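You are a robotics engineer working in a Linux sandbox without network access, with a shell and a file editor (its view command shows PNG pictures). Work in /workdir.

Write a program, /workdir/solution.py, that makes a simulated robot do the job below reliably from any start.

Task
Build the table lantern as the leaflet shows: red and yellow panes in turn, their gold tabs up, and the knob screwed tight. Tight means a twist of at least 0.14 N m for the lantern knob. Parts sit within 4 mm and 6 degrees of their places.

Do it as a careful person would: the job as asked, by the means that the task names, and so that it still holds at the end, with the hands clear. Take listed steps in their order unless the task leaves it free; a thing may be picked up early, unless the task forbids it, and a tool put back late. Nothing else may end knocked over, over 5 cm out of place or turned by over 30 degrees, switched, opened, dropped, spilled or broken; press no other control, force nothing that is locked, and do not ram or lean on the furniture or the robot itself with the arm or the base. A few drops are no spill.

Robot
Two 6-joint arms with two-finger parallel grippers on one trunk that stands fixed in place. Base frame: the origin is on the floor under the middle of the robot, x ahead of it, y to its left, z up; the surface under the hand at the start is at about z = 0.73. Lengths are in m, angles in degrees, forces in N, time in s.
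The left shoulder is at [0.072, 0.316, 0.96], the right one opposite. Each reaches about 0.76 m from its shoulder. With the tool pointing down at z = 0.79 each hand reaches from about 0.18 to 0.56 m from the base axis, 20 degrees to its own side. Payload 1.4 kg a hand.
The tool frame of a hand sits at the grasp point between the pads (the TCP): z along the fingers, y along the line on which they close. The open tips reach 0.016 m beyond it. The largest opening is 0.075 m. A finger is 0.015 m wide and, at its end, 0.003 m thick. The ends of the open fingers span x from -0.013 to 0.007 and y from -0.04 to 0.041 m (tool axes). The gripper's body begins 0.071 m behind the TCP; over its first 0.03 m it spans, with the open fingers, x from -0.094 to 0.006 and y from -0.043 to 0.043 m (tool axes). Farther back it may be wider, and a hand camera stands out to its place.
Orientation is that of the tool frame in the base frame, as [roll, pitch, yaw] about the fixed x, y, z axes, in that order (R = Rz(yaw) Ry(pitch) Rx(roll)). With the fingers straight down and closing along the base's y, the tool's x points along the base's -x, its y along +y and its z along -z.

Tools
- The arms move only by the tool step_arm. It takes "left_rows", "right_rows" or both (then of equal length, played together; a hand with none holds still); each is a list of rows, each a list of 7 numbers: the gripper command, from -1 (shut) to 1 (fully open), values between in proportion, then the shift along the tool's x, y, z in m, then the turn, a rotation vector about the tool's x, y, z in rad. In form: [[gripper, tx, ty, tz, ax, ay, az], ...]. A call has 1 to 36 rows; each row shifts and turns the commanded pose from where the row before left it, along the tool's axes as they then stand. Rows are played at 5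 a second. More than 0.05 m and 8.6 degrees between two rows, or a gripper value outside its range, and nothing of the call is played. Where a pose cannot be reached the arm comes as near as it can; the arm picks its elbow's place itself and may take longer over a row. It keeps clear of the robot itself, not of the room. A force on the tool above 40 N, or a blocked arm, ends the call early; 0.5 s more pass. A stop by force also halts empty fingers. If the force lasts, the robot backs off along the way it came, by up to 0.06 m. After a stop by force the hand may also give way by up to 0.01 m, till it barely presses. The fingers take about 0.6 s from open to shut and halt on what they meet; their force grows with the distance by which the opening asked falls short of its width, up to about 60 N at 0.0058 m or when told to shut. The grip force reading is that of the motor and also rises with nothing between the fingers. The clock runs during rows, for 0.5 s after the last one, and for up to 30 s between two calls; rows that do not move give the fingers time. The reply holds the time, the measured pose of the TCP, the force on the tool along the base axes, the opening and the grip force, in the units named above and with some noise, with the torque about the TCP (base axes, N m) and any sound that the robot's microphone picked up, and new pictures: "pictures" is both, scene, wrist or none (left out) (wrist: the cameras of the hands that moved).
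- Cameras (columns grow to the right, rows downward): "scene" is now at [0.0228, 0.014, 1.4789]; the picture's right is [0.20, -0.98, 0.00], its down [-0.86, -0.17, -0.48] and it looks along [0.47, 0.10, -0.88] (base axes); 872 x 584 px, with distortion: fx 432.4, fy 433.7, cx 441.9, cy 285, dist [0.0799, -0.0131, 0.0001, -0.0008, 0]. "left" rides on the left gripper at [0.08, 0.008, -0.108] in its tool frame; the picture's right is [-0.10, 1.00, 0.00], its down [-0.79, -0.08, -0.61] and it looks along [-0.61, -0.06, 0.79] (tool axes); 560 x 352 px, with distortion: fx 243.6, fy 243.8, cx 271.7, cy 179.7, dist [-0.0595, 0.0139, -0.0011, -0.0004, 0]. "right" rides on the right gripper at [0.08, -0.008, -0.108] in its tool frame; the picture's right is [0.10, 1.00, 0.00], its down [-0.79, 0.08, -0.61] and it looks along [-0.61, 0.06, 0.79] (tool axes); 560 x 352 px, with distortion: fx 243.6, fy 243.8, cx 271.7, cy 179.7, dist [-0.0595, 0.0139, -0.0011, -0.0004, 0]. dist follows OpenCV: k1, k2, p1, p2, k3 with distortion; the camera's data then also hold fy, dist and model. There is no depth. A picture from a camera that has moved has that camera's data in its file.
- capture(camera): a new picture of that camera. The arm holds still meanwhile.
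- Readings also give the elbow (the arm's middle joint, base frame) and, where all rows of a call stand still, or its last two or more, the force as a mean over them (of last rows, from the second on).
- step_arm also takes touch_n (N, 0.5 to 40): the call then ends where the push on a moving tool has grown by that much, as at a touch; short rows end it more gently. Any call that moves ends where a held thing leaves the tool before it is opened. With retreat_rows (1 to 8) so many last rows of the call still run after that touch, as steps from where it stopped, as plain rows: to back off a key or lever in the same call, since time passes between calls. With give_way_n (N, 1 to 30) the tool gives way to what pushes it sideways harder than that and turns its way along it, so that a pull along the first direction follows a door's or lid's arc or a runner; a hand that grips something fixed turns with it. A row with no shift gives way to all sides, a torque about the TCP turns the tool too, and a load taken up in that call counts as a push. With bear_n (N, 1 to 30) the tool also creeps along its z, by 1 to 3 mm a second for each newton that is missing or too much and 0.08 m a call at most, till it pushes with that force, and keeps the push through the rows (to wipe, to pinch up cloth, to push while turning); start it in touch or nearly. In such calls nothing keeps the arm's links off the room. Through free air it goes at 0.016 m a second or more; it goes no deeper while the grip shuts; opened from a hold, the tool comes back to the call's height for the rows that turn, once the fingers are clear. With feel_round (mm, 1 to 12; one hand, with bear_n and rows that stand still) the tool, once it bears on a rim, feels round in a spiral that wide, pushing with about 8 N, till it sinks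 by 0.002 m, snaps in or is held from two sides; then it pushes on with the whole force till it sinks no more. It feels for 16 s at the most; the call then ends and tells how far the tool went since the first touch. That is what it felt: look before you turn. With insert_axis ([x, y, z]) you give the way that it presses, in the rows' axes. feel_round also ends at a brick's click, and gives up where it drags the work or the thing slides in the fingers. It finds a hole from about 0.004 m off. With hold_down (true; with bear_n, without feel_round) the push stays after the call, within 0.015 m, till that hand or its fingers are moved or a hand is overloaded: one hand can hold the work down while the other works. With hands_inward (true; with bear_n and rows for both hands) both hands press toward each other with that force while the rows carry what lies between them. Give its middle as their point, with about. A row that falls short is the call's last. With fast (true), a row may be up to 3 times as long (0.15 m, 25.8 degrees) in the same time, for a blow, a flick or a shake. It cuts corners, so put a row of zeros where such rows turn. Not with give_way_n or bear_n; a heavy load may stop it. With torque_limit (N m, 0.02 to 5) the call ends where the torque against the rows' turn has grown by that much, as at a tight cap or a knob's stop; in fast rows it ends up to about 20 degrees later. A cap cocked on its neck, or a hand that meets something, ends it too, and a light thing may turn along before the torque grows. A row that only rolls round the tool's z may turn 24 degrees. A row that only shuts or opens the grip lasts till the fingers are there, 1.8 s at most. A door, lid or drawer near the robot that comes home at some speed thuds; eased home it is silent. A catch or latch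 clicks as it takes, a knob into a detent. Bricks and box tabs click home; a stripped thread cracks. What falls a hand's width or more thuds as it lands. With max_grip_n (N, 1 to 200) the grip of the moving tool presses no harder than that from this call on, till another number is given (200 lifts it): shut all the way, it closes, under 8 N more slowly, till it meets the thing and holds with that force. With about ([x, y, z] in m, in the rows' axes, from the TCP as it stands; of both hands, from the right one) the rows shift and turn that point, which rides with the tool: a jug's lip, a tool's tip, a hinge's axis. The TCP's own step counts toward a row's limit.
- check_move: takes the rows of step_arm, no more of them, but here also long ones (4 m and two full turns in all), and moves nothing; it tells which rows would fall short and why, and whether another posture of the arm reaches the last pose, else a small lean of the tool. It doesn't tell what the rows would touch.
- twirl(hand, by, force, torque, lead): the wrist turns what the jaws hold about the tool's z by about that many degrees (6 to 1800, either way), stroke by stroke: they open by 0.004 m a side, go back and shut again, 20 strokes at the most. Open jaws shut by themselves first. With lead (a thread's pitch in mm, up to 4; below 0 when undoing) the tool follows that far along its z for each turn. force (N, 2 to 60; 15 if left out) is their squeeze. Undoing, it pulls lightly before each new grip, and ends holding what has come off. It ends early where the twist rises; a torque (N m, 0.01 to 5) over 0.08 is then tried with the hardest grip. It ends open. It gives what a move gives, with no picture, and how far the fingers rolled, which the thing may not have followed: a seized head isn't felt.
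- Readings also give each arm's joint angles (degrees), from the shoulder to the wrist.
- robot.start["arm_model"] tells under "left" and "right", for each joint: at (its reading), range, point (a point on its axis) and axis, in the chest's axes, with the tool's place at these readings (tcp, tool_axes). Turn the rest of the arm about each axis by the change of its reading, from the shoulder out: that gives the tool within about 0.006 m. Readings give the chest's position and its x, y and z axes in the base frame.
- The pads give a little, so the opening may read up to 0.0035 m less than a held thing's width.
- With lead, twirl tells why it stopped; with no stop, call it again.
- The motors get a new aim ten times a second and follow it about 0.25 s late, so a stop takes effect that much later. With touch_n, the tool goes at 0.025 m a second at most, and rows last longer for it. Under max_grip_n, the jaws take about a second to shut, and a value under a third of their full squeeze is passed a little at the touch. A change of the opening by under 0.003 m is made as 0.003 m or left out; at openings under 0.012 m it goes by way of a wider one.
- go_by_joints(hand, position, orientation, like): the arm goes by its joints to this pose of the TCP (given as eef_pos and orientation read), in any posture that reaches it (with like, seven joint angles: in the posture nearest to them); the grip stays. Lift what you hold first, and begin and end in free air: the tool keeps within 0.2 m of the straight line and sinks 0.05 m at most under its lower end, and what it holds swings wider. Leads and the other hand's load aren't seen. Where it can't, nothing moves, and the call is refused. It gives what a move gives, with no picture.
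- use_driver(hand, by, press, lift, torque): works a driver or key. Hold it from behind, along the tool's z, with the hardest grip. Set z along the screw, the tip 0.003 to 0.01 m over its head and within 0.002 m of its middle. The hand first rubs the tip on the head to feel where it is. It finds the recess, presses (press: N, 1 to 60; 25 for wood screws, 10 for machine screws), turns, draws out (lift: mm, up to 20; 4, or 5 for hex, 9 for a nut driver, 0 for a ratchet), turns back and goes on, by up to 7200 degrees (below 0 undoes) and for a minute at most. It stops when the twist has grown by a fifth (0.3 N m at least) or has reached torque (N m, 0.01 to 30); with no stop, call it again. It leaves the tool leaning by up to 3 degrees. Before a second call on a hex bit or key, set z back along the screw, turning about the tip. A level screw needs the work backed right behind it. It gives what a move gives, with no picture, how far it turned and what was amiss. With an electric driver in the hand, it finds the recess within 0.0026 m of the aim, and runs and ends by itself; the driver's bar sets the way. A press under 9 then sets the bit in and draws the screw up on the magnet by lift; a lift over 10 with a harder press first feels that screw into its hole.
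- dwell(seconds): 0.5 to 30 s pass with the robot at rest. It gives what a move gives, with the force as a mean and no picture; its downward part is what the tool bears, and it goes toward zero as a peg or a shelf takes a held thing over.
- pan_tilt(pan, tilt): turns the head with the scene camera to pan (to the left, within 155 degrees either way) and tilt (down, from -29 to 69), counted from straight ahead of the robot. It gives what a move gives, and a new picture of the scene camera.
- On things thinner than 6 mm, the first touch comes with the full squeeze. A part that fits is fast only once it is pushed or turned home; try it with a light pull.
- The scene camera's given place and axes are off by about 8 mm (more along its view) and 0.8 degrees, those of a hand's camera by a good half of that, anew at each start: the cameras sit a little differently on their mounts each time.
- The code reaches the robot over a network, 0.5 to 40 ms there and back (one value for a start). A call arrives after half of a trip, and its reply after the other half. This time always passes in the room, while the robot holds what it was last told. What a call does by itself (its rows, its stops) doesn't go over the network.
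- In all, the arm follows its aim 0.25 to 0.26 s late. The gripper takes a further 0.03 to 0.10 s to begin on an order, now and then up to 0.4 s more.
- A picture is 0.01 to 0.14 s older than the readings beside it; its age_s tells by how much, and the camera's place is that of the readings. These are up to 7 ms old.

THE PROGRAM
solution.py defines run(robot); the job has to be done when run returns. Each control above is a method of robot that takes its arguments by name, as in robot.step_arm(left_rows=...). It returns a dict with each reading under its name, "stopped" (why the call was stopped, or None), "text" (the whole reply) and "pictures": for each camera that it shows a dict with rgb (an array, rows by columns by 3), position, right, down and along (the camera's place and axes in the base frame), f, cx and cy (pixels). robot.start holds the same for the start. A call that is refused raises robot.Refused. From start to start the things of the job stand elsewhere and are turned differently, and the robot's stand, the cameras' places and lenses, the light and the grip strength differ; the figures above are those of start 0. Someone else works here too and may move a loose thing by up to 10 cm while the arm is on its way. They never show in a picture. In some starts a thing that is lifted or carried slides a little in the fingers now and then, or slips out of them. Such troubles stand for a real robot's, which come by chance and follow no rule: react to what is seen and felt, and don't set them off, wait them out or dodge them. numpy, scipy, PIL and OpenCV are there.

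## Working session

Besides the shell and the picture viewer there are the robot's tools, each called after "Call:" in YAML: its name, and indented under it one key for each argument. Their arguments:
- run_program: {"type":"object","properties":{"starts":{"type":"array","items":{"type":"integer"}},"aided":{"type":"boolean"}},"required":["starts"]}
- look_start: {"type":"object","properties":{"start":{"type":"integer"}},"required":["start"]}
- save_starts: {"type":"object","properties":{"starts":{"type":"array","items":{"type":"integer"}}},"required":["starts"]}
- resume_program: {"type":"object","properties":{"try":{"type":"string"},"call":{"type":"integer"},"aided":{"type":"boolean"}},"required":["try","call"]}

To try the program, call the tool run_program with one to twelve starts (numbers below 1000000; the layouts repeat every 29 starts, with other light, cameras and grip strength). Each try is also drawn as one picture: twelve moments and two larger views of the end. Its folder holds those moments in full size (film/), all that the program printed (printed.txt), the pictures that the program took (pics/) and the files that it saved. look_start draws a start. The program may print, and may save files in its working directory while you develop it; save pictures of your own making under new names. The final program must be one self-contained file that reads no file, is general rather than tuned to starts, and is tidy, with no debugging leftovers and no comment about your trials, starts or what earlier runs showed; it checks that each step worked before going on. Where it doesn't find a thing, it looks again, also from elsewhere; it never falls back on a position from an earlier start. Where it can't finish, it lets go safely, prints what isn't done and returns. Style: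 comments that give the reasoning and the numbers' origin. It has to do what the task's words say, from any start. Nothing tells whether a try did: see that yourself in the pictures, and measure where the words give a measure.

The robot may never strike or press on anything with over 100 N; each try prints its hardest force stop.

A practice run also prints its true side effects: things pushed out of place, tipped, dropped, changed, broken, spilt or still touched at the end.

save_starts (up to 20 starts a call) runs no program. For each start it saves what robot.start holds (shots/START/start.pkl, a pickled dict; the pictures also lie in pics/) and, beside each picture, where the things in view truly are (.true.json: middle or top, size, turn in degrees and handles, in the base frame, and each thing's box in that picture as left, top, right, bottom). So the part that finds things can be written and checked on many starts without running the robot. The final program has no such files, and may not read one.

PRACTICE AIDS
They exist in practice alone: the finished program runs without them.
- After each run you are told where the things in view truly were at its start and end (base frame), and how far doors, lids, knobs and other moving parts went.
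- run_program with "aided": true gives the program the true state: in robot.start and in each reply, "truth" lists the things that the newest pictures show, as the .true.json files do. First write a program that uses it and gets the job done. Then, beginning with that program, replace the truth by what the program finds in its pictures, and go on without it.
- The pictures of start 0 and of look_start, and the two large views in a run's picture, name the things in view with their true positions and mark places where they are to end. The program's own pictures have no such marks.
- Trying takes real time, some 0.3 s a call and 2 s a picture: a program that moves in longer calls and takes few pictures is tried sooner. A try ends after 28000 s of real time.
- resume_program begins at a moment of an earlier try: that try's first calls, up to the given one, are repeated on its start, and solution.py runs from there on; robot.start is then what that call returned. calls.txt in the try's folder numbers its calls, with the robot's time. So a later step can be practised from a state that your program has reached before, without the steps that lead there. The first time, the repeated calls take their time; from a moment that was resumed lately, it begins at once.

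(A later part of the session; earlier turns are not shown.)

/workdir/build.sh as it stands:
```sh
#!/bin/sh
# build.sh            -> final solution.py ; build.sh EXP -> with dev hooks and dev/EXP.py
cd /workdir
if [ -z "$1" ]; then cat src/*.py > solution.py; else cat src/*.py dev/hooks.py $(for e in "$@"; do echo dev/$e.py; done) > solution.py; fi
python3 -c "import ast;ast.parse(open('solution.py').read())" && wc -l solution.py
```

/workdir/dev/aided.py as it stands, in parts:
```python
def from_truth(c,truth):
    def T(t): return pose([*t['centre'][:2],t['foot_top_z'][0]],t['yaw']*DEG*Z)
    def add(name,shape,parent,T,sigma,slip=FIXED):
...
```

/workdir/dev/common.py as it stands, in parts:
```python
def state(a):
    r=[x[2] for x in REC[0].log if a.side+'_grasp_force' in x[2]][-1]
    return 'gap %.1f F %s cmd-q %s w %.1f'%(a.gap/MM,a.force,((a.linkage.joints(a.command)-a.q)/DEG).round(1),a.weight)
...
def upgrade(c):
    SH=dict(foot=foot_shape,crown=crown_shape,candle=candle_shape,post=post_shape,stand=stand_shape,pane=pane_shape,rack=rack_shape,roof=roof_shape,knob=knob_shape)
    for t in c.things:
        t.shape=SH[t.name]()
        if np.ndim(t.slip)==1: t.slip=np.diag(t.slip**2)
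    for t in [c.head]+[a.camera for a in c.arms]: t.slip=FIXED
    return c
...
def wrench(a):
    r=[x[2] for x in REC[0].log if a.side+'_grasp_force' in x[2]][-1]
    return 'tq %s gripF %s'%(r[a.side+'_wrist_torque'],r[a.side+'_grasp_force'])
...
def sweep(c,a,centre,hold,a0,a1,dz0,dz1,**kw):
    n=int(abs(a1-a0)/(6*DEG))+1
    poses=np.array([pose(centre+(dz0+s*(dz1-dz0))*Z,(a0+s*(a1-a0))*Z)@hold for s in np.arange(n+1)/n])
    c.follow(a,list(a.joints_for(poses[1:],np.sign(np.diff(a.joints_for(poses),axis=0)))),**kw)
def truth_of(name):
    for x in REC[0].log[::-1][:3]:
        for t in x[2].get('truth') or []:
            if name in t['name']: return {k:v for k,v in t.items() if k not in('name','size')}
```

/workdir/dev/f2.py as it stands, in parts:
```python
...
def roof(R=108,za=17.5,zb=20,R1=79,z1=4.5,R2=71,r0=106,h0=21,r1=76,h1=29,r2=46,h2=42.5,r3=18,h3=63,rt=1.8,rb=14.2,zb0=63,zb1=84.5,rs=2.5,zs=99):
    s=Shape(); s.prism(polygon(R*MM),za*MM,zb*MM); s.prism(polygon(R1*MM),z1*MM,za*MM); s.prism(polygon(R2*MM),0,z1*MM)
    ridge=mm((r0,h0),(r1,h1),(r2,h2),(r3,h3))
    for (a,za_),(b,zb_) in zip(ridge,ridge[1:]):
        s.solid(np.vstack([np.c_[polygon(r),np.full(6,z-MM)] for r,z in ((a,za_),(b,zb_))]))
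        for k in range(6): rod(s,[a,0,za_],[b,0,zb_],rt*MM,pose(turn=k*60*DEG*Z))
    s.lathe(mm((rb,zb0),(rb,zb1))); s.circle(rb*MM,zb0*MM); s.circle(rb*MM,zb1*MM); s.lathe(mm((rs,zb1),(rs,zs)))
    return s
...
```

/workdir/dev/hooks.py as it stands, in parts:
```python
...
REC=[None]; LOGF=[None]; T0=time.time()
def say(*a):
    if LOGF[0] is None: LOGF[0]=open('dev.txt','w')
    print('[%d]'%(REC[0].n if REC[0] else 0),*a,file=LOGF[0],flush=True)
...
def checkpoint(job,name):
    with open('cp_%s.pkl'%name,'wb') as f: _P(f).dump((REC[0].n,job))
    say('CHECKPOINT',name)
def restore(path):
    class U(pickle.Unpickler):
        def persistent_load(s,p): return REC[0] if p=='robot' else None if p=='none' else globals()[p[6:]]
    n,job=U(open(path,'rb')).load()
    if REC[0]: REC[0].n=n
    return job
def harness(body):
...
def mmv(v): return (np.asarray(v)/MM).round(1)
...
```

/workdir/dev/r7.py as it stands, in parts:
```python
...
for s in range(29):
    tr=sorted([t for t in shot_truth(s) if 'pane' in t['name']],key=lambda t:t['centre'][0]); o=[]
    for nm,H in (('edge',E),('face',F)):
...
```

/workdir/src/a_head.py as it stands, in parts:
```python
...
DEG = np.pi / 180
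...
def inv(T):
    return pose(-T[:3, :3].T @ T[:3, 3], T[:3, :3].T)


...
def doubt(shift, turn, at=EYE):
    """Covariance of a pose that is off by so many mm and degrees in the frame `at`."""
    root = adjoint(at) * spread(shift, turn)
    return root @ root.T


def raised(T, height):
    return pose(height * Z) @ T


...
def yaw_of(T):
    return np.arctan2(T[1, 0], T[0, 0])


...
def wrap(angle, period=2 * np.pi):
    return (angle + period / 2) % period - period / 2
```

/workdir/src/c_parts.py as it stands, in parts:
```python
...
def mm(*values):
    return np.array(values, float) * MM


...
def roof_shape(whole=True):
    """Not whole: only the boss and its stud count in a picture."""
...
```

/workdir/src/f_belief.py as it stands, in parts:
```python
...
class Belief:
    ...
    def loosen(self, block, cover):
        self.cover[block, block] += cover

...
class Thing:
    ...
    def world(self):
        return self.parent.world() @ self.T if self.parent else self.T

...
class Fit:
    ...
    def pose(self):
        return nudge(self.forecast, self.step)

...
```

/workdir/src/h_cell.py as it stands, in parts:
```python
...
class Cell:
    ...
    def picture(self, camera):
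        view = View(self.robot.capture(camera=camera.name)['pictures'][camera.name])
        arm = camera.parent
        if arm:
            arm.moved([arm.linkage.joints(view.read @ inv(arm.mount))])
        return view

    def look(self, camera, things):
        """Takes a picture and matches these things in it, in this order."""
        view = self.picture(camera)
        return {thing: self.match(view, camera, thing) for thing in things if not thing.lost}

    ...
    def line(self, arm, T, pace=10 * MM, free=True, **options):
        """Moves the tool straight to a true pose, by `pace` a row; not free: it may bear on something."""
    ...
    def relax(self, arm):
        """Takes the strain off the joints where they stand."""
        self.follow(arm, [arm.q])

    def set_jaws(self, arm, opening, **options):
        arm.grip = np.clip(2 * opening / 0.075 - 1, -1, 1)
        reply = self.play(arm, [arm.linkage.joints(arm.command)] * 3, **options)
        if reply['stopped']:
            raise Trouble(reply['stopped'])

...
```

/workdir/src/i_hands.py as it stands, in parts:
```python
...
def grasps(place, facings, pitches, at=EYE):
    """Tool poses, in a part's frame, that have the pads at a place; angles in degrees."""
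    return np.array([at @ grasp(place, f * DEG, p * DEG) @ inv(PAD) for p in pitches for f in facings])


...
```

```bash
cd /workdir; cut -c1-260 runs/021_start27/dev.txt | grep -v "see " | sed "s/'foot_top_z'/z/g; s/'centre'//g"
```

```text
[589] turn 0 0 [1.1 3.6 3.9] gap 26.7 F [-0.5 -1.8 -1.5] cmd-q [ 0.1 -0.7  0.9 -1.5  0.5  0.4] w 0.4 tq [-0.03, -0.02, 0.1] gripF 19.6
[590] turn 0 1 [2.8 1.1 3.7] gap 26.7 F [-1.9 -6.2 -3.8] cmd-q [ 0.2  0.5  0.5 -0.9  0.4  0.5] w 0.4 tq [0.05, -0.05, 0.12] gripF 19.9
[591]     [3.1 0.1 3.9] {: [0.351, 0.06, 0.999], 'yaw': -108.0, 'tilt': 0, z: [0.981, 1.017]} {: [0.351, 0.06, 0.938], 'yaw': 47.0, 'tilt': 0, z: [0.888, 0.988]}
[595]   open [ 0.  -0.3  5.6] {: [0.35, 0.059, 0.999], 'yaw': -108.0, 'tilt': 0, z: [0.981, 1.017]}
[595]   off [-0.8 -3.9  0.6]
[597] CHECKPOINT s0
[598]   shut gap 27.0 F [-0.9 -1.  -0.9] cmd-q [-0.2 -0.2  0.2 -0.7 -0.   0.1] w 0.4 tq [0.0, -0.07, -0.01] gripF 17.0
[599] turn 1 0 [-1.4 -1.3  5. ] gap 27.0 F [3.3 2.6 0.6] cmd-q [ 0.2 -1.   1.  -1.9  0.8  0.5] w 0.4 tq [-0.03, 0.09, 0.11] gripF 15.9
[600] turn 1 1 [-2.2  0.5  4.8] gap 27.0 F [-2.4 -7.2 -0.4] cmd-q [ 0.   0.6  0.1 -0.6  1.   0.5] w 0.4 tq [0.16, 0.0, 0.09] gripF 16.2
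[601]     [-1.2  0.   5.6] {: [0.35, 0.061, 0.998], 'yaw': 143.0, 'tilt': 0, z: [0.98, 1.016]} {: [0.35, 0.061, 0.938], 'yaw': 46.0, 'tilt': 0, z: [0.889, 0.988]}
[605]   open [-0.6 -0.3  5.4] {: [0.35, 0.059, 0.998], 'yaw': 144.0, 'tilt': 0, z: [0.98, 1.016]}
[605]   off [-2.3 -0.1  0. ]
[608] CHECKPOINT s1
[609]   shut gap 27.2 F [-1.7 -1.8 -0.3] cmd-q [-0.1 -0.   0.8 -0.8  0.1  0. ] w 0.4 tq [0.03, -0.06, 0.01] gripF 16.6
[610] turn 2 0 [-1.8  0.3  4.6] gap 27.2 F [3.7 4.5 2.8] cmd-q [ 0.  -0.6  0.6 -0.7  0.2  0.5] w 0.4 tq [-0.09, 0.1, 0.1] gripF 16.1
[611] turn 2 1 [-1.1  1.1  4.2] gap 27.2 F [-2.1 -6.5  0. ] cmd-q [ 0.1  0.8 -0.  -0.1 -0.   0.7] w 0.4 tq [0.01, -0.03, 0.06] gripF 15.9
[612]     [-0.5  0.3  5.3] {: [0.349, 0.06, 0.998], 'yaw': 34.0, 'tilt': 0, z: [0.98, 1.016]} {: [0.349, 0.06, 0.938], 'yaw': 46.0, 'tilt': 0, z: [0.889, 0.988]}
[616]   open [-0.2 -0.2  5.2] {: [0.35, 0.059, 0.998], 'yaw': 35.0, 'tilt': 0, z: [0.98, 1.016]}
[616]   off [-1.9  0.4 -0.5]
[618] CHECKPOINT s2
[619]   shut gap 26.5 F [-3.3 -2.  -0.8] cmd-q [-0.   0.   0.  -0.6 -0.1  0. ] w 0.4 tq [0.03, -0.08, -0.01] gripF 19.9
[620] turn 3 0 [-1.  -0.7  5.1] gap 26.5 F [5.7 5.7 2.6] cmd-q [ 0.1 -0.8  0.5 -1.3  0.5  0.6] w 0.4 tq [-0.1, 0.13, 0.11] gripF 19.9
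[621] turn 3 1 [-2.7 -0.5  4.5] gap 26.5 F [-1.  -6.2 -0.5] cmd-q [-0.1  0.7 -0.4 -0.5  0.6  0.2] w 0.4 tq [0.06, 0.04, 0.1] gripF 19.5
[622]     [-1.9 -0.2  5.7] {: [0.348, 0.06, 0.998], 'yaw': -75.0, 'tilt': 0, z: [0.98, 1.016]} {: [0.348, 0.06, 0.938], 'yaw': 46.0, 'tilt': 0, z: [0.888, 0.988]}
[626]   open [-0.4  0.2  5. ] {: [0.35, 0.059, 0.998], 'yaw': -73.0, 'tilt': 0, z: [0.98, 1.016]}
[626]   off [-3.3  2.  -0.8]
[628] CHECKPOINT s3
[629]   shut gap 27.2 F [ 1.1  1.  -0.9] cmd-q [-0.2 -0.   0.2 -0.7 -0.   0.1] w 0.4 tq [-0.06, 0.04, -0.02] gripF 17.8
[630] turn 4 0 [-1.  -1.   3.9] gap 27.2 F [3.5 3.6 1.8] cmd-q [ 0.1 -0.7  0.6 -1.2  0.4  0.3] w 0.4 tq [0.02, 0.04, 0.1] gripF 17.7
[631] turn 4 1 [-2.9 -0.7  3.5] gap 27.2 F [-2.1 -6.4  0.4] cmd-q [-0.   1.1 -0.9  0.   0.6  0.6] w 0.4 tq [0.05, 0.03, 0.06] gripF 17.5
[632]     [-0.9  0.2  5. ] {: [0.346, 0.06, 0.998], 'yaw': 178.0, 'tilt': 0, z: [0.98, 1.016]} {: [0.346, 0.06, 0.939], 'yaw': 46.0, 'tilt': 0, z: [0.889, 0.988]}
[636]   open [-0.3 -0.1  4.5] {: [0.35, 0.059, 0.997], 'yaw': 179.0, 'tilt': 0, z: [0.979, 1.015]}
[636]   off [-2.7  2.4 -0.1]
[641] CHECKPOINT s4
[642]   shut gap 26.7 F [ 1.8 -0.4  0.6] cmd-q [-0.2 -0.   0.  -0.6 -0.1 -0.1] w 0.4 tq [0.06, -0.07, -0.01] gripF 20.4
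[643] turn 5 0 [-1.2 -0.4  3.6] gap 26.7 F [ 2.7  1.2 -0.2] cmd-q [-0.  -0.7  0.6 -1.2  0.2  0.3] w 0.4 tq [-0.01, -0.01, 0.09] gripF 20.1
[644] turn 5 1 [-1.6  0.   3.1] gap 26.7 F [-0.8 -5.4  0.3] cmd-q [-0.   0.9 -0.5 -0.1  0.3  0.4] w 0.4 tq [0.03, 0.08, 0.08] gripF 20.4
[645]     [-1.1  0.2  4.5] {: [0.348, 0.06, 0.997], 'yaw': 70.0, 'tilt': 0, z: [0.979, 1.015]} {: [0.348, 0.06, 0.938], 'yaw': 46.0, 'tilt': 0, z: [0.888, 0.988]}
[649]   open [-0.4  0.2  4.2] {: [0.35, 0.059, 0.997], 'yaw': 71.0, 'tilt': 0, z: [0.979, 1.015]}
[649]   off [-2.   1.  -0.1]
[651] CHECKPOINT s5
[652]   shut gap 27.0 F [0.9 0.2 0.1] cmd-q [-0.1 -0.2  0.3 -0.7  0.   0.1] w 0.4 tq [0.01, -0.08, 0.02] gripF 16.4
[653] turn 6 0 [-0.4  0.8  3.5] gap 27.0 F [ 1.9  1.1 -0.3] cmd-q [-0.  -0.2  0.3 -0.6 -0.   0.6] w 0.4 tq [0.05, -0.06, 0.09] gripF 16.2
[654] turn 6 1 [ 0.1 -0.4  2.7] gap 27.0 F [-2.  -5.2  0.1] cmd-q [-0.   1.4 -0.9  0.2 -0.2  0.9] w 0.4 tq [-0.04, 0.0, 0.08] gripF 15.8
[655]     [0.7 0.1 3.9] {: [0.349, 0.059, 0.997], 'yaw': -37.0, 'tilt': 0, z: [0.979, 1.015]} {: [0.349, 0.059, 0.938], 'yaw': 47.0, 'tilt': 0, z: [0.889, 0.988]}
[659]   open [ 0.3 -0.9  4.3] {: [0.35, 0.059, 0.997], 'yaw': -37.0, 'tilt': 0, z: [0.979, 1.015]}
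[659]   off [-1.4  1.3  0.6]
[662] CHECKPOINT s6
[663]   shut gap 27.2 F [2.7 2.6 1.7] cmd-q [-0.2 -0.2  0.5 -0.9  0.  -0. ] w 0.4 tq [-0.02, 0.0, 0.0] gripF 16.6
[663] END real 363 s, cpu 6 s
```

```bash
cd /workdir
cat > dev/e13.py <<'E'
def body(robot):
    c=upgrade(restore('/workdir/runs/021_start27/cp_s6.pkl')); L,R=c.arms; a=R; k=c.knob
    c.roof.shape=roof_shape(False)
    boss=lambda: c.roof.world()@pose(0.0865*Z)
    out=np.arctan2(*(boss()[:3,3]-a.linkage.base)[1::-1]); S=62*DEG
    hold=grasps(mm(0,0,11.5),[0],[35])[0]
    rel=lambda: mmv(k.world()[:3,3]-boss()[:3,3])
    centre=k.world()[:3,3].copy(); sweep(c,a,centre,hold,out+55*DEG,out+S,0,0); bias=np.zeros(3); tight=0
    for n in range(20):
        centre=k.world()[:3,3].copy()
        c.set_jaws(a,0,max_grip_n=15); g=a.gap
        sweep(c,a,centre,hold,out+S,out-S,0,0)
        tq=REC[0].log[-1][2]['right_wrist_torque'][2]
        say('turn',n,mmv((a.world()@inv(hold))[:3,3]-centre),state(a),wrench(a))
        c.relax(a); c.set_jaws(a,0.038)
        sweep(c,a,centre+bias,hold,out-S,out+S,0,0)
        miss=(a.world()@inv(hold))[:3,3]-centre; bias-=0.6*miss
        c.belief.loosen(k.block,doubt([.1,.1,.4],0))
        c.look(a.camera,[c.roof,k]); say('  open',rel(),'miss',mmv(miss),truth_of('knob'),truth_of('roof')['yaw'],(truth_of('foot') or {}).get('yaw'))
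        checkpoint(c,'t%d'%n)
        tight+=tq>0.2
        if tight>=2: break
run=harness(body)
E
./build.sh aided common e13
```

```text
1414 solution.py
```

Call:
resume_program:
  try: "021_start27"
  call: 662
  aided: true

```text
start 27: the program ran to its end; ended at 1394 s after 99 calls; force stops 0; side effects: ln knob is still touched; picture: runs/022_start27/film.png
truly, at the start (base frame, m): lantern foot middle [0.399, 0.136, 0.75], turned -92.0 degrees; battery candle middle [0.544, 0.077, 0.777], turned 3.0 degrees; lantern post middle [0.305, 0.367, 0.82], turned -163.0 degrees; lantern post middle [0.358, 0.383, 0.82], turned -163.0 degrees; lantern post middle [0.41, 0.4, 0.82], turned -163.0 degrees; lantern post middle [0.321, 0.315, 0.82], turned -163.0 degrees; lantern post middle [0.374, 0.332, 0.82], turned -163.0 degrees; lantern post middle [0.426, 0.348, 0.82], turned -163.0 degrees; fish pane middle [0.336, 0.507, 0.82], turned -94.0 degrees; blossom pane middle [0.384, 0.504, 0.82], turned -94.0 degrees; fish pane middle [0.483, 0.497, 0.82], turned -94.0 degrees; blossom pane middle [0.436, 0.5, 0.82], turned -94.0 degrees; fish pane middle [0.533, 0.494, 0.82], turned -94.0 degrees; blossom pane middle [0.583, 0.491, 0.82], turned -94.0 degrees; crown frame middle [0.34, -0.144, 0.736], turned -71.0 degrees; lantern roof middle [0.583, -0.159, 0.779], turned -6.0 degrees
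truly, at the end (base frame, m): lantern foot middle [0.351, 0.059, 0.75], turned -72.0 degrees; lantern post middle [0.286, -0.005, 0.828], turned 153.0 degrees; lantern post middle [0.26, 0.076, 0.828], turned 169.0 degrees; blossom pane middle [0.272, 0.035, 0.832], turned 107.0 degrees; crown frame middle [0.336, 0.058, 0.892], turned -72.0 degrees; lantern roof middle [0.335, 0.058, 0.94], turned 46.0 degrees; lantern knob middle [0.334, 0.058, 0.995], turned -1.0 degrees; post holder middle [0.366, 0.357, 0.746], turned -73.0 degrees; lantern leaflet middle [0.7, 0.176, 0.863], turned -87.0 degrees; pane rack middle [0.46, 0.499, 0.75], turned -94.0 degrees
 body(REC[0])
         ~~~~^^^^^^^^
  File "solution.py", line 1403, in body
    sweep(c,a,centre,hold,out+S,out-S,0,0)
    ~~~~~^^^^^^^^^^^^^^^^^^^^^^^^^^^^^^^^^
  File "solution.py", line 1387, in sweep
    c.follow(a,list(a.joints_for(poses[1:],np.sign(np.diff(a.joints_for(poses),axis=0)))),**kw)
    ~~~~~~~~^^^^^^^^^^^^^^^^^^^^^^^^^^^^^^^^^^^^^^^^^^^^^^^^^^^^^^^^^^^^^^^^^^^^^^^^^^^^^^^^^^^
  File "solution.py", line 967, in follow
    raise Trouble(reply['stopped'])
<run_path>.Trouble: stopped in row 20 (right hand): the held thing left the tool; the commanded pose is now the measured one
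```

```bash
cd /workdir; cut -c1-240 runs/022_start27/dev.txt | grep -v "CHECKP\|^ \|Trace" | grep -v "see right knob" | sed "s/'foot_top_z'/z/g; s/'centre'//g; s/'yaw'//; s/'tilt'//; s/share//" | cut -c1-175
```

```text
[665] turn 0 [-0.4 -0.5  0.7] gap 27.0 F [-1.4 -7.3 -0.1] cmd-q [-0.1  1.  -0.5 -0.1  0.2  0.2] w 0.4 tq [-0.04, 0.03, 0.09] gripF 9.7
[669]    see right roof True  0.74 len 139 b -0.16 step [-0.8  0.5 -0.   0.   0.1  0. ] sd [1.  1.1 0.8 0.3 0.3 0.3]
[669]   open [ 0.3 -1.   4.1] miss [-1.3  0.9  1. ] {: [0.35, 0.059, 0.996], : -160.0, : 0, z: [0.978, 1.014]} 47.0 -72.0
[671] turn 1 [-1.5 -1.   0.5] gap 27.2 F [-1.4 -6.  -0.1] cmd-q [-0.   1.3 -1.1  0.2  0.4  0.5] w 0.4 tq [-0.02, 0.1, 0.08] gripF 14.6
[675]    see right roof True  0.78 len 141 b 0.01 step [-0.5 -0.8 -0.7 -0.1  0.1 -0.1] sd [0.9 1.  0.8 0.3 0.3 0.3]
[675]   open [ 0.4 -1.   3.9] miss [-0.5 -0.6  0.3] {: [0.35, 0.058, 0.996], : 77.0, : 0, z: [0.978, 1.014]} 47.0 -72.0
[677] turn 2 [ 0.2 -1.4  0. ] gap 27.0 F [-2.1 -6.7  1.3] cmd-q [ 0.1  1.4 -1.2  0.5  0.3  0.6] w 0.4 tq [0.0, 0.0, 0.08] gripF 13.9
[681]    see right roof True  0.74 len 138 b -0.07 step [-0.5 -0.3 -0.4 -0.1  0.1 -0. ] sd [0.9 1.  0.8 0.3 0.3 0.3]
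[681]   open [ 0.4 -1.   3.6] miss [-1.1 -0.1 -0.2] {: [0.35, 0.058, 0.996], : -45.0, : 0, z: [0.978, 1.014]} 47.0 -72.0
[683] turn 3 [-2.1 -0.9 -0.2] gap 26.7 F [-2.  -6.4  0.8] cmd-q [-0.2  1.4 -1.3  0.3  0.3  0.5] w 0.4 tq [-0.02, 0.03, 0.08] gripF 13.0
[687]    see right roof True  0.77 len 138 b -0.06 step [-0.8 -0.3 -0.7 -0.   0.2 -0. ] sd [0.9 1.  0.8 0.3 0.3 0.3]
[687]   open [ 0.4 -1.1  3.2] miss [-0.  -0.2  0. ] {: [0.35, 0.058, 0.995], : -168.0, : 0, z: [0.977, 1.013]} 47.0 -72.0
[689] turn 4 [-1.3 -1.   0.1] gap 27.0 F [-1.4 -6.   0.1] cmd-q [-0.1  1.6 -1.7  0.8  0.2  0.9] w 0.4 tq [-0.05, 0.02, 0.05] gripF 14.7
[693]    see right roof True  0.75 len 136 b -0.13 step [-0.2 -0.1 -0.1 -0.   0.  -0. ] sd [0.9 1.  0.8 0.3 0.3 0.3]
[693]   open [ 0.4 -1.1  2.9] miss [0.3 0.5 0.5] {: [0.35, 0.059, 0.995], : 69.0, : 0, z: [0.977, 1.013]} 46.0 -72.0
[695] turn 5 [-1.1 -0.4 -0.1] gap 27.5 F [-1.4 -7.   0. ] cmd-q [ 0.   1.2 -1.1  0.3  0.6  0.6] w 0.4 tq [0.0, 0.08, 0.05] gripF 13.7
[699]    see right roof True  0.78 len 135 b -0.13 step [-0.2 -0.3 -0.2 -0.1  0.  -0. ] sd [0.9 1.  0.8 0.3 0.3 0.3]
[699]   open [ 0.4 -1.1  2.5] miss [-0.4  0.2  0.3] {: [0.351, 0.058, 0.995], : -54.0, : 0, z: [0.977, 1.013]} 46.0 -72.0
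[701] turn 6 [-0.9 -1.1  0.2] gap 27.0 F [-2.  -6.2  0. ] cmd-q [ 0.1  1.5 -1.4  0.5  0.7  0.8] w 0.4 tq [-0.03, 0.0, 0.1] gripF 10.1
[705]    see right roof True  0.82 len 135 b -0.13 step [-0.3  0.2 -0.1  0.   0.   0. ] sd [0.9 1.  0.8 0.3 0.3 0.3]
[705]   open [ 0.4 -1.1  2.3] miss [ 0.1  0.5 -0.3] {: [0.351, 0.059, 0.994], : -176.0, : 0, z: [0.976, 1.012]} 46.0 -72.0
[707] turn 7 [-1.2 -0.9 -0.6] gap 26.7 F [-1.5 -5.8 -0.2] cmd-q [ 0.1  1.5 -1.6  0.7  0.8  1. ] w 0.4 tq [0.01, 0.03, 0.08] gripF 13.4
[711]    see right roof True  0.88 len 135 b 0.04 step [ 0.2 -0.7 -0.4 -0.1  0.  -0. ] sd [0.9 1.  0.8 0.3 0.3 0.3]
[711]   open [ 0.4 -1.1  1.9] miss [0.5 0.  0.6] {: [0.351, 0.059, 0.994], : 61.0, : 0, z: [0.976, 1.012]} 46.0 -72.0
[713] turn 8 [-1.2  0.2 -0.1] gap 27.2 F [ -5.1 -10.9   0.2] cmd-q [-0.   0.7 -0.1 -0.5  0.7  0.3] w 0.4 tq [0.18, 0.01, 0.09] gripF 14.4
[717]    see right roof True  0.82 len 135 b 0.01 step [-0.3 -0.2 -0.4 -0.   0.1 -0. ] sd [0.9 1.  0.8 0.3 0.3 0.3]
[717]   open [ 0.4 -1.1  1.7] miss [ 0.7  0.1 -0.4] {: [0.35, 0.059, 0.994], : -62.0, : 0, z: [0.976, 1.012]} 46.0 -72.0
[719] turn 9 [-1.2  0.1 -0.5] gap 27.2 F [-1.3 -6.   0.2] cmd-q [ 0.   1.1 -0.9  0.2  0.7  0.6] w 0.4 tq [0.08, 0.05, 0.04] gripF 14.2
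[723]    see right roof True  0.44 len 135 b 0.19 step [ 0.1 -0.1  0.1 -0.  -0.  -0. ] sd [0.9 1.  0.8 0.3 0.3 0.3]
[723]   open [ 0.4 -1.1  1.2] miss [ 0.1  0.  -0.7] {: [0.35, 0.059, 0.993], : 176.0, : 0, z: [0.975, 1.011]} 46.0 -72.0
[725] turn 10 [-0.7 -0.1 -0. ] gap 26.7 F [-1.  -4.7  0.2] cmd-q [ 0.1  0.9 -0.5 -0.1  0.7  0.6] w 0.4 tq [0.08, 0.08, 0.09] gripF 12.8
[729]    see right roof True  0.56 len 132 b 0.23 step [-0.3  0.4  0.2  0.   0.   0. ] sd [0.9 1.  0.8 0.3 0.3 0.3]
[729]   open [ 0.4 -1.1  0.7] miss [-1.4 -1.  -0.4] {: [0.35, 0.059, 0.993], : 53.0, : 0, z: [0.975, 1.011]} 46.0 -72.0
[731] turn 11 [-3.4  0.1 -0.1] gap 27.0 F [-2.7 -6.  -0.4] cmd-q [ 0.1  1.3 -0.9  0.1  1.4  1.3] w 0.4 tq [0.07, -0.03, 0.15] gripF 14.3
[735]    see right roof True  0.57 len 134 b 0.10 step [ 0.1  0.1  0.2 -0.  -0.   0. ] sd [0.9 1.  0.8 0.2 0.3 0.3]
[735]   open [ 0.4 -1.   0.5] miss [ 0.1 -0.3  0. ] {: [0.351, 0.059, 0.993], : 5.0, : 0, z: [0.975, 1.011]} 46.0 -72.0
[737] turn 12 [-1.2 -0.4  0. ] gap 27.0 F [-2.5 -6.7 -0.4] cmd-q [ 0.1  1.2 -1.   0.3  0.9  1.5] w 0.4 tq [0.1, 0.02, 0.17] gripF 13.2
[741]    see right roof True  0.53 len 135 b 0.13 step [ 0.  -0.2 -0.1 -0.   0.  -0. ] sd [0.9 1.  0.8 0.2 0.3 0.3]
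[741]   open [ 0.4 -1.   0.4] miss [0.3 1.4 1. ] {: [0.351, 0.059, 0.993], : 5.0, : 0, z: [0.975, 1.011]} 46.0 -72.0
[743] turn 13 [-0.7 -0.2  1.1] gap 27.0 F [-2.2 -5.9  0. ] cmd-q [ 0.1  1.2 -0.8  0.3  0.8  1.3] w 0.4 tq [0.03, 0.01, 0.18] gripF 14.0
[747]    see right roof True  0.66 len 134 b 0.15 step [ 0.1  0.1  0.1 -0.  -0.   0. ] sd [0.9 1.  0.8 0.2 0.3 0.3]
[747]   open [ 0.4 -1.   0.3] miss [ 0.4 -0.5 -0.2] {: [0.351, 0.059, 0.993], : 5.0, : 0, z: [0.975, 1.011]} 46.0 -72.0
[749] turn 14 [-1.3 -0.  -0.4] gap 27.0 F [-1.7 -7.2  0.3] cmd-q [ 0.   1.1 -1.   0.4  0.8  1.3] w 0.4 tq [0.1, 0.03, 0.17] gripF 14.5
[753]    see right roof True  0.67 len 134 b 0.22 step [-0.3  0.  -0.1 -0.   0.  -0. ] sd [0.9 1.  0.8 0.2 0.3 0.3]
[753]   open [ 0.4 -1.   0.2] miss [-1.2 -0.9 -0.8] {: [0.351, 0.058, 0.993], : 3.0, : 0, z: [0.975, 1.011]} 46.0 -72.0
[755] turn 15 [-1.8 -0.2 -0.2] gap 27.2 F [-2.1 -7.   0. ] cmd-q [ 0.2  1.6 -1.5  0.9  1.3  1.8] w 0.4 tq [0.1, 0.02, 0.2] gripF 15.5
[759]    see right roof True  0.55 len 133 b 0.13 step [-0.1  0.3  0.3  0.  -0.   0. ] sd [0.9 1.  0.8 0.2 0.3 0.3]
[759]   open [ 0.4 -0.9  0.3] miss [1.2 0.9 0.5] {: [0.351, 0.058, 0.993], : 0.0, : 0, z: [0.975, 1.011]} 46.0 -72.0
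[761]    STOPPED step_arm stopped in row 20 (right hand): the held thing left the tool; the commanded pose is now the measured one
<run_path>.Trouble: stopped in row 20 (right hand): the held thing left the tool; the commanded pose is now the measured one

[761] END real 645 s, cpu 4 s
```

```bash
cd /workdir
cat > dev/e14.py <<'E'
def body(robot):
    c=upgrade(restore('/workdir/runs/022_start27/cp_t10.pkl')); L,R=c.arms; a=R; k=c.knob
    c.roof.shape=roof_shape(False)
    boss=lambda: c.roof.world()@pose(0.0865*Z)
    out=np.arctan2(*(boss()[:3,3]-a.linkage.base)[1::-1]); S=62*DEG
    hold=grasps(mm(0,0,11.5),[0],[35])[0]
    centre=k.world()[:3,3].copy()
    c.set_jaws(a,0,max_grip_n=60); say(state(a),wrench(a))
    for n in range(15):
        sweep(c,a,centre,hold,out+S-n*8*DEG,out+S-(n+1)*8*DEG,0,0)
        s=state(a),wrench(a); tq=REC[0].log[-1][2]['right_wrist_torque'][2]
        c.picture(a.camera)
        T=a.world()@inv(hold)
        say('turn',(n+1)*8,'hand %.1f'%(wrap(yaw_of(T)-out-S)/DEG),mmv(T[:3,3]-centre),*s,truth_of('knob')['yaw'],truth_of('knob')['centre'],truth_of('roof')['yaw'])
        if tq>0.7: break
    c.relax(a); c.set_jaws(a,0.04); c.line(a,raised(a.world(),0.05)); c.picture(c.head); say(truth_of('knob'),truth_of('roof'),truth_of('foot'))
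run=harness(body)
E
./build.sh aided common e14
```

```text
1408 solution.py
```

Call:
resume_program:
  try: "022_start27"
  call: 729
  aided: true

```text
start 27: the program ran to its end; ended at 1339 s after 35 calls; force stops 0; side effects: none; picture: runs/023_start27/film.png
truly, at the start (base frame, m): lantern foot middle [0.399, 0.136, 0.75], turned -92.0 degrees; battery candle middle [0.544, 0.077, 0.777], turned 3.0 degrees; lantern post middle [0.305, 0.367, 0.82], turned -163.0 degrees; lantern post middle [0.358, 0.383, 0.82], turned -163.0 degrees; lantern post middle [0.41, 0.4, 0.82], turned -163.0 degrees; lantern post middle [0.321, 0.315, 0.82], turned -163.0 degrees; lantern post middle [0.374, 0.332, 0.82], turned -163.0 degrees; lantern post middle [0.426, 0.348, 0.82], turned -163.0 degrees; fish pane middle [0.336, 0.507, 0.82], turned -94.0 degrees; blossom pane middle [0.384, 0.504, 0.82], turned -94.0 degrees; fish pane middle [0.483, 0.497, 0.82], turned -94.0 degrees; blossom pane middle [0.436, 0.5, 0.82], turned -94.0 degrees; fish pane middle [0.533, 0.494, 0.82], turned -94.0 degrees; blossom pane middle [0.583, 0.491, 0.82], turned -94.0 degrees; crown frame middle [0.34, -0.144, 0.736], turned -71.0 degrees; lantern roof middle [0.583, -0.159, 0.779], turned -6.0 degrees
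truly, at the end (base frame, m): lantern foot middle [0.351, 0.059, 0.75], turned -72.0 degrees; lantern post middle [0.325, 0.139, 0.827], turned 118.0 degrees; lantern post middle [0.294, -0.004, 0.827], turned 152.0 degrees; lantern post middle [0.268, 0.077, 0.827], turned 166.0 degrees; blossom pane middle [0.281, 0.037, 0.832], turned 107.0 degrees; fish pane middle [0.297, 0.109, 0.832], turned -133.0 degrees; crown frame middle [0.351, 0.059, 0.891], turned -72.0 degrees; lantern roof middle [0.351, 0.058, 0.938], turned 46.0 degrees; lantern knob middle [0.351, 0.058, 0.993], turned -1.0 degrees; post holder middle [0.366, 0.357, 0.746], turned -73.0 degrees; lantern leaflet middle [0.7, 0.176, 0.863], turned -87.0 degrees; pane rack middle [0.46, 0.499, 0.75], turned -94.0 degrees
```

```bash
cd /workdir; cat runs/023_start27/dev.txt | head -80; ls runs; wc -l src/*.py dev/*.py
```

```text
[730] gap 26.5 F [-4.4 -3.1  0.6] cmd-q [-0.3  0.9 -0.5 -0.3 -0.1 -0.1] w 0.4 tq [0.0, -0.02, -0.01] gripF 52.0
[732] turn 8 hand -7.6 [-2.   0.1  0.9] gap 26.5 F [6.2 2.9 2.5] cmd-q [ 0.4 -0.4 -0.1 -0.8  1.1  0.7] w 0.4 tq [-0.09, 0.14, 0.04] gripF 51.6 45.0 [0.349, 0.058, 0.993] 45.0
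[734] turn 16 hand -15.6 [-1.5  0.9  1.1] gap 26.5 F [5.  2.8 1.6] cmd-q [ 0.1 -0.7  0.5 -1.2  1.   0.5] w 0.4 tq [0.1, 0.1, 0.08] gripF 51.9 37.0 [0.349, 0.06, 0.993] 45.0
[736] turn 24 hand -23.6 [-1.6  1.1  1.3] gap 26.5 F [5.5 3.2 2. ] cmd-q [ 0.  -0.7  0.4 -1.1  0.8  0.4] w 0.4 tq [0.07, 0.1, 0.07] gripF 52.8 29.0 [0.349, 0.06, 0.993] 45.0
[738] turn 32 hand -31.4 [-1.5  1.   0.6] gap 26.5 F [2.8 0.1 0.2] cmd-q [ 0.2 -0.8  0.4 -1.1  1.2  0.8] w 0.4 tq [0.0, 0.04, 0.15] gripF 51.7 21.0 [0.35, 0.06, 0.993] 44.0
[740] turn 40 hand -39.4 [-1.7  0.4  0.7] gap 26.5 F [5.2 3.6 2.2] cmd-q [ 0.1 -0.5  0.  -0.8  1.   0.7] w 0.4 tq [-0.07, 0.12, 0.15] gripF 52.1 13.0 [0.349, 0.06, 0.993] 44.0
[742] turn 48 hand -46.5 [-1.7  0.8  0.9] gap 26.5 F [5.  3.2 0.5] cmd-q [ 0.2 -0.7  0.4 -1.3  1.4  1.6] w 0.4 tq [-0.02, 0.08, 0.25] gripF 52.7 6.0 [0.349, 0.06, 0.993] 44.0
[744] turn 56 hand -54.5 [-1.9  0.6  1.1] gap 26.5 F [4.1 2.8 1. ] cmd-q [ 0.3 -0.7  0.5 -1.3  1.5  1.7] w 0.4 tq [-0.11, 0.04, 0.32] gripF 52.3 -2.0 [0.349, 0.06, 0.993] 44.0
[746] turn 64 hand -61.3 [-1.4  1.2 -0.1] gap 26.5 F [ 0.1 -4.2 -0.1] cmd-q [ 0.2  0.7 -0.3 -0.3  1.8  3. ] w 0.4 tq [0.02, 0.07, 0.54] gripF 51.3 -3.0 [0.348, 0.06, 0.993] 44.0
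[748] turn 72 hand -69.2 [-1.7  1.4  0.2] gap 27.0 F [-2.  -5.2 -0.8] cmd-q [ 0.1  0.7 -0.2 -0.4  1.7  2.9] w 0.4 tq [0.12, -0.01, 0.51] gripF 51.8 -3.0 [0.348, 0.06, 0.993] 44.0
[750] turn 80 hand -78.3 [-0.7  2.   0.4] gap 26.7 F [ 2.8 -1.   0.9] cmd-q [ 0.   0.8 -0.4  0.   1.2  1.9] w 0.4 tq [0.08, -0.06, 0.36] gripF 52.8 -3.0 [0.348, 0.06, 0.993] 44.0
[752] turn 88 hand -86.7 [-0.9  1.4  0.3] gap 26.2 F [-0.6 -3.8 -0.6] cmd-q [ 0.   0.9 -0.7  0.3  1.   1.6] w 0.4 tq [0.06, -0.04, 0.36] gripF 52.2 -3.0 [0.348, 0.06, 0.993] 44.0
[754] turn 96 hand -93.4 [-1.4  1.1  0.4] gap 26.0 F [-0.1 -4.7  0.4] cmd-q [ 0.2  0.9 -0.5  0.2  1.7  2.9] w 0.4 tq [0.06, -0.01, 0.47] gripF 51.5 -3.0 [0.348, 0.06, 0.993] 44.0
[756] turn 104 hand -101.6 [-1.5  1.1  0.3] gap 26.2 F [-2.  -7.9 -1.9] cmd-q [ 0.2  0.9 -0.4  0.1  1.6  2.9] w 0.4 tq [0.12, 0.02, 0.51] gripF 52.2 -3.0 [0.348, 0.06, 0.993] 44.0
[758] turn 112 hand -109.6 [-2.3  1.   0.4] gap 26.7 F [-1.1 -5.  -1.2] cmd-q [ 0.   1.1 -0.7  0.4  1.4  2.8] w 0.4 tq [0.11, 0.05, 0.56] gripF 51.9 -3.0 [0.348, 0.06, 0.993] 44.0
[760] turn 120 hand -118.1 [-2.1  0.7  0.3] gap 27.0 F [-1.4 -6.1 -0.3] cmd-q [ 0.   1.4 -1.3  0.7  1.2  2.3] w 0.4 tq [0.06, 0.0, 0.44] gripF 52.1 -3.0 [0.348, 0.06, 0.993] 44.0
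[764] {'centre': [0.351, 0.058, 0.993], 'yaw': -1.0, 'tilt': 0, 'foot_top_z': [0.975, 1.011]} {'centre': [0.351, 0.058, 0.938], 'yaw': 46.0, 'tilt': 0, 'foot_top_z': [0.889, 0.988]} {'centre': [0.351, 0.059, 0.75], 'yaw': -72.0, 'tilt': 0, 'foot_top_z': [0.73, 0.77]}
[764] END real 85 s, cpu 1 s
002_start1
004_start4
005_start27
005_start28
006_start27
007_start27
008_start27
009_start27
010_start27
011_start27
012_start27
013_start27
014_start27
015_start27
016_start27
017_start27
018_start27
019_start27
020_start27
021_start27
022_start27
023_start27
   103 src/a_head.py
   107 src/b_shape.py
   169 src/c_parts.py
   118 src/d_view.py
    72 src/e_kin.py
   168 src/f_belief.py
    99 src/g_arm.py
   281 src/h_cell.py
    92 src/i_hands.py
    23 dev/aided.py
    82 dev/base.py
    13 dev/cmp.py
   102 dev/common.py
     4 dev/crop.py
    30 dev/e1.py
    25 dev/e10.py
    20 dev/e11.py
    24 dev/e12.py
    23 dev/e13.py
    17 dev/e14.py
    57 dev/e2.py
    30 dev/e3.py
    13 dev/e4.py
     9 dev/e5.py
    29 dev/e6.py
    27 dev/e7.py
    18 dev/e8.py
     9 dev/e9.py
    42 dev/f1.py
    22 dev/f2.py
    14 dev/f3.py
    19 dev/f4.py
     5 dev/fake.py
    23 dev/fric.py
    57 dev/hooks.py
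    41 dev/kin.py
    20 dev/lib.py
    70 dev/models.py
    13 dev/mont.py
    23 dev/ov.py
    15 dev/p1.py
    15 dev/p2.py
     9 dev/p3.py
    17 dev/r1.py
    28 dev/r2.py
    12 dev/r3.py
    21 dev/r4.py
    10 dev/r5.py
    27 dev/r6.py
    21 dev/r7.py
    16 dev/r8.py
   107 dev/shapefit.py
    33 dev/t1.py
    38 dev/t10.py
    18 dev/t2.py
    28 dev/t3.py
    52 dev/t4.py
    11 dev/t5.py
    13 dev/t6.py
    52 dev/t7.py
    33 dev/t8.py
    15 dev/t9.py
  2704 total
```

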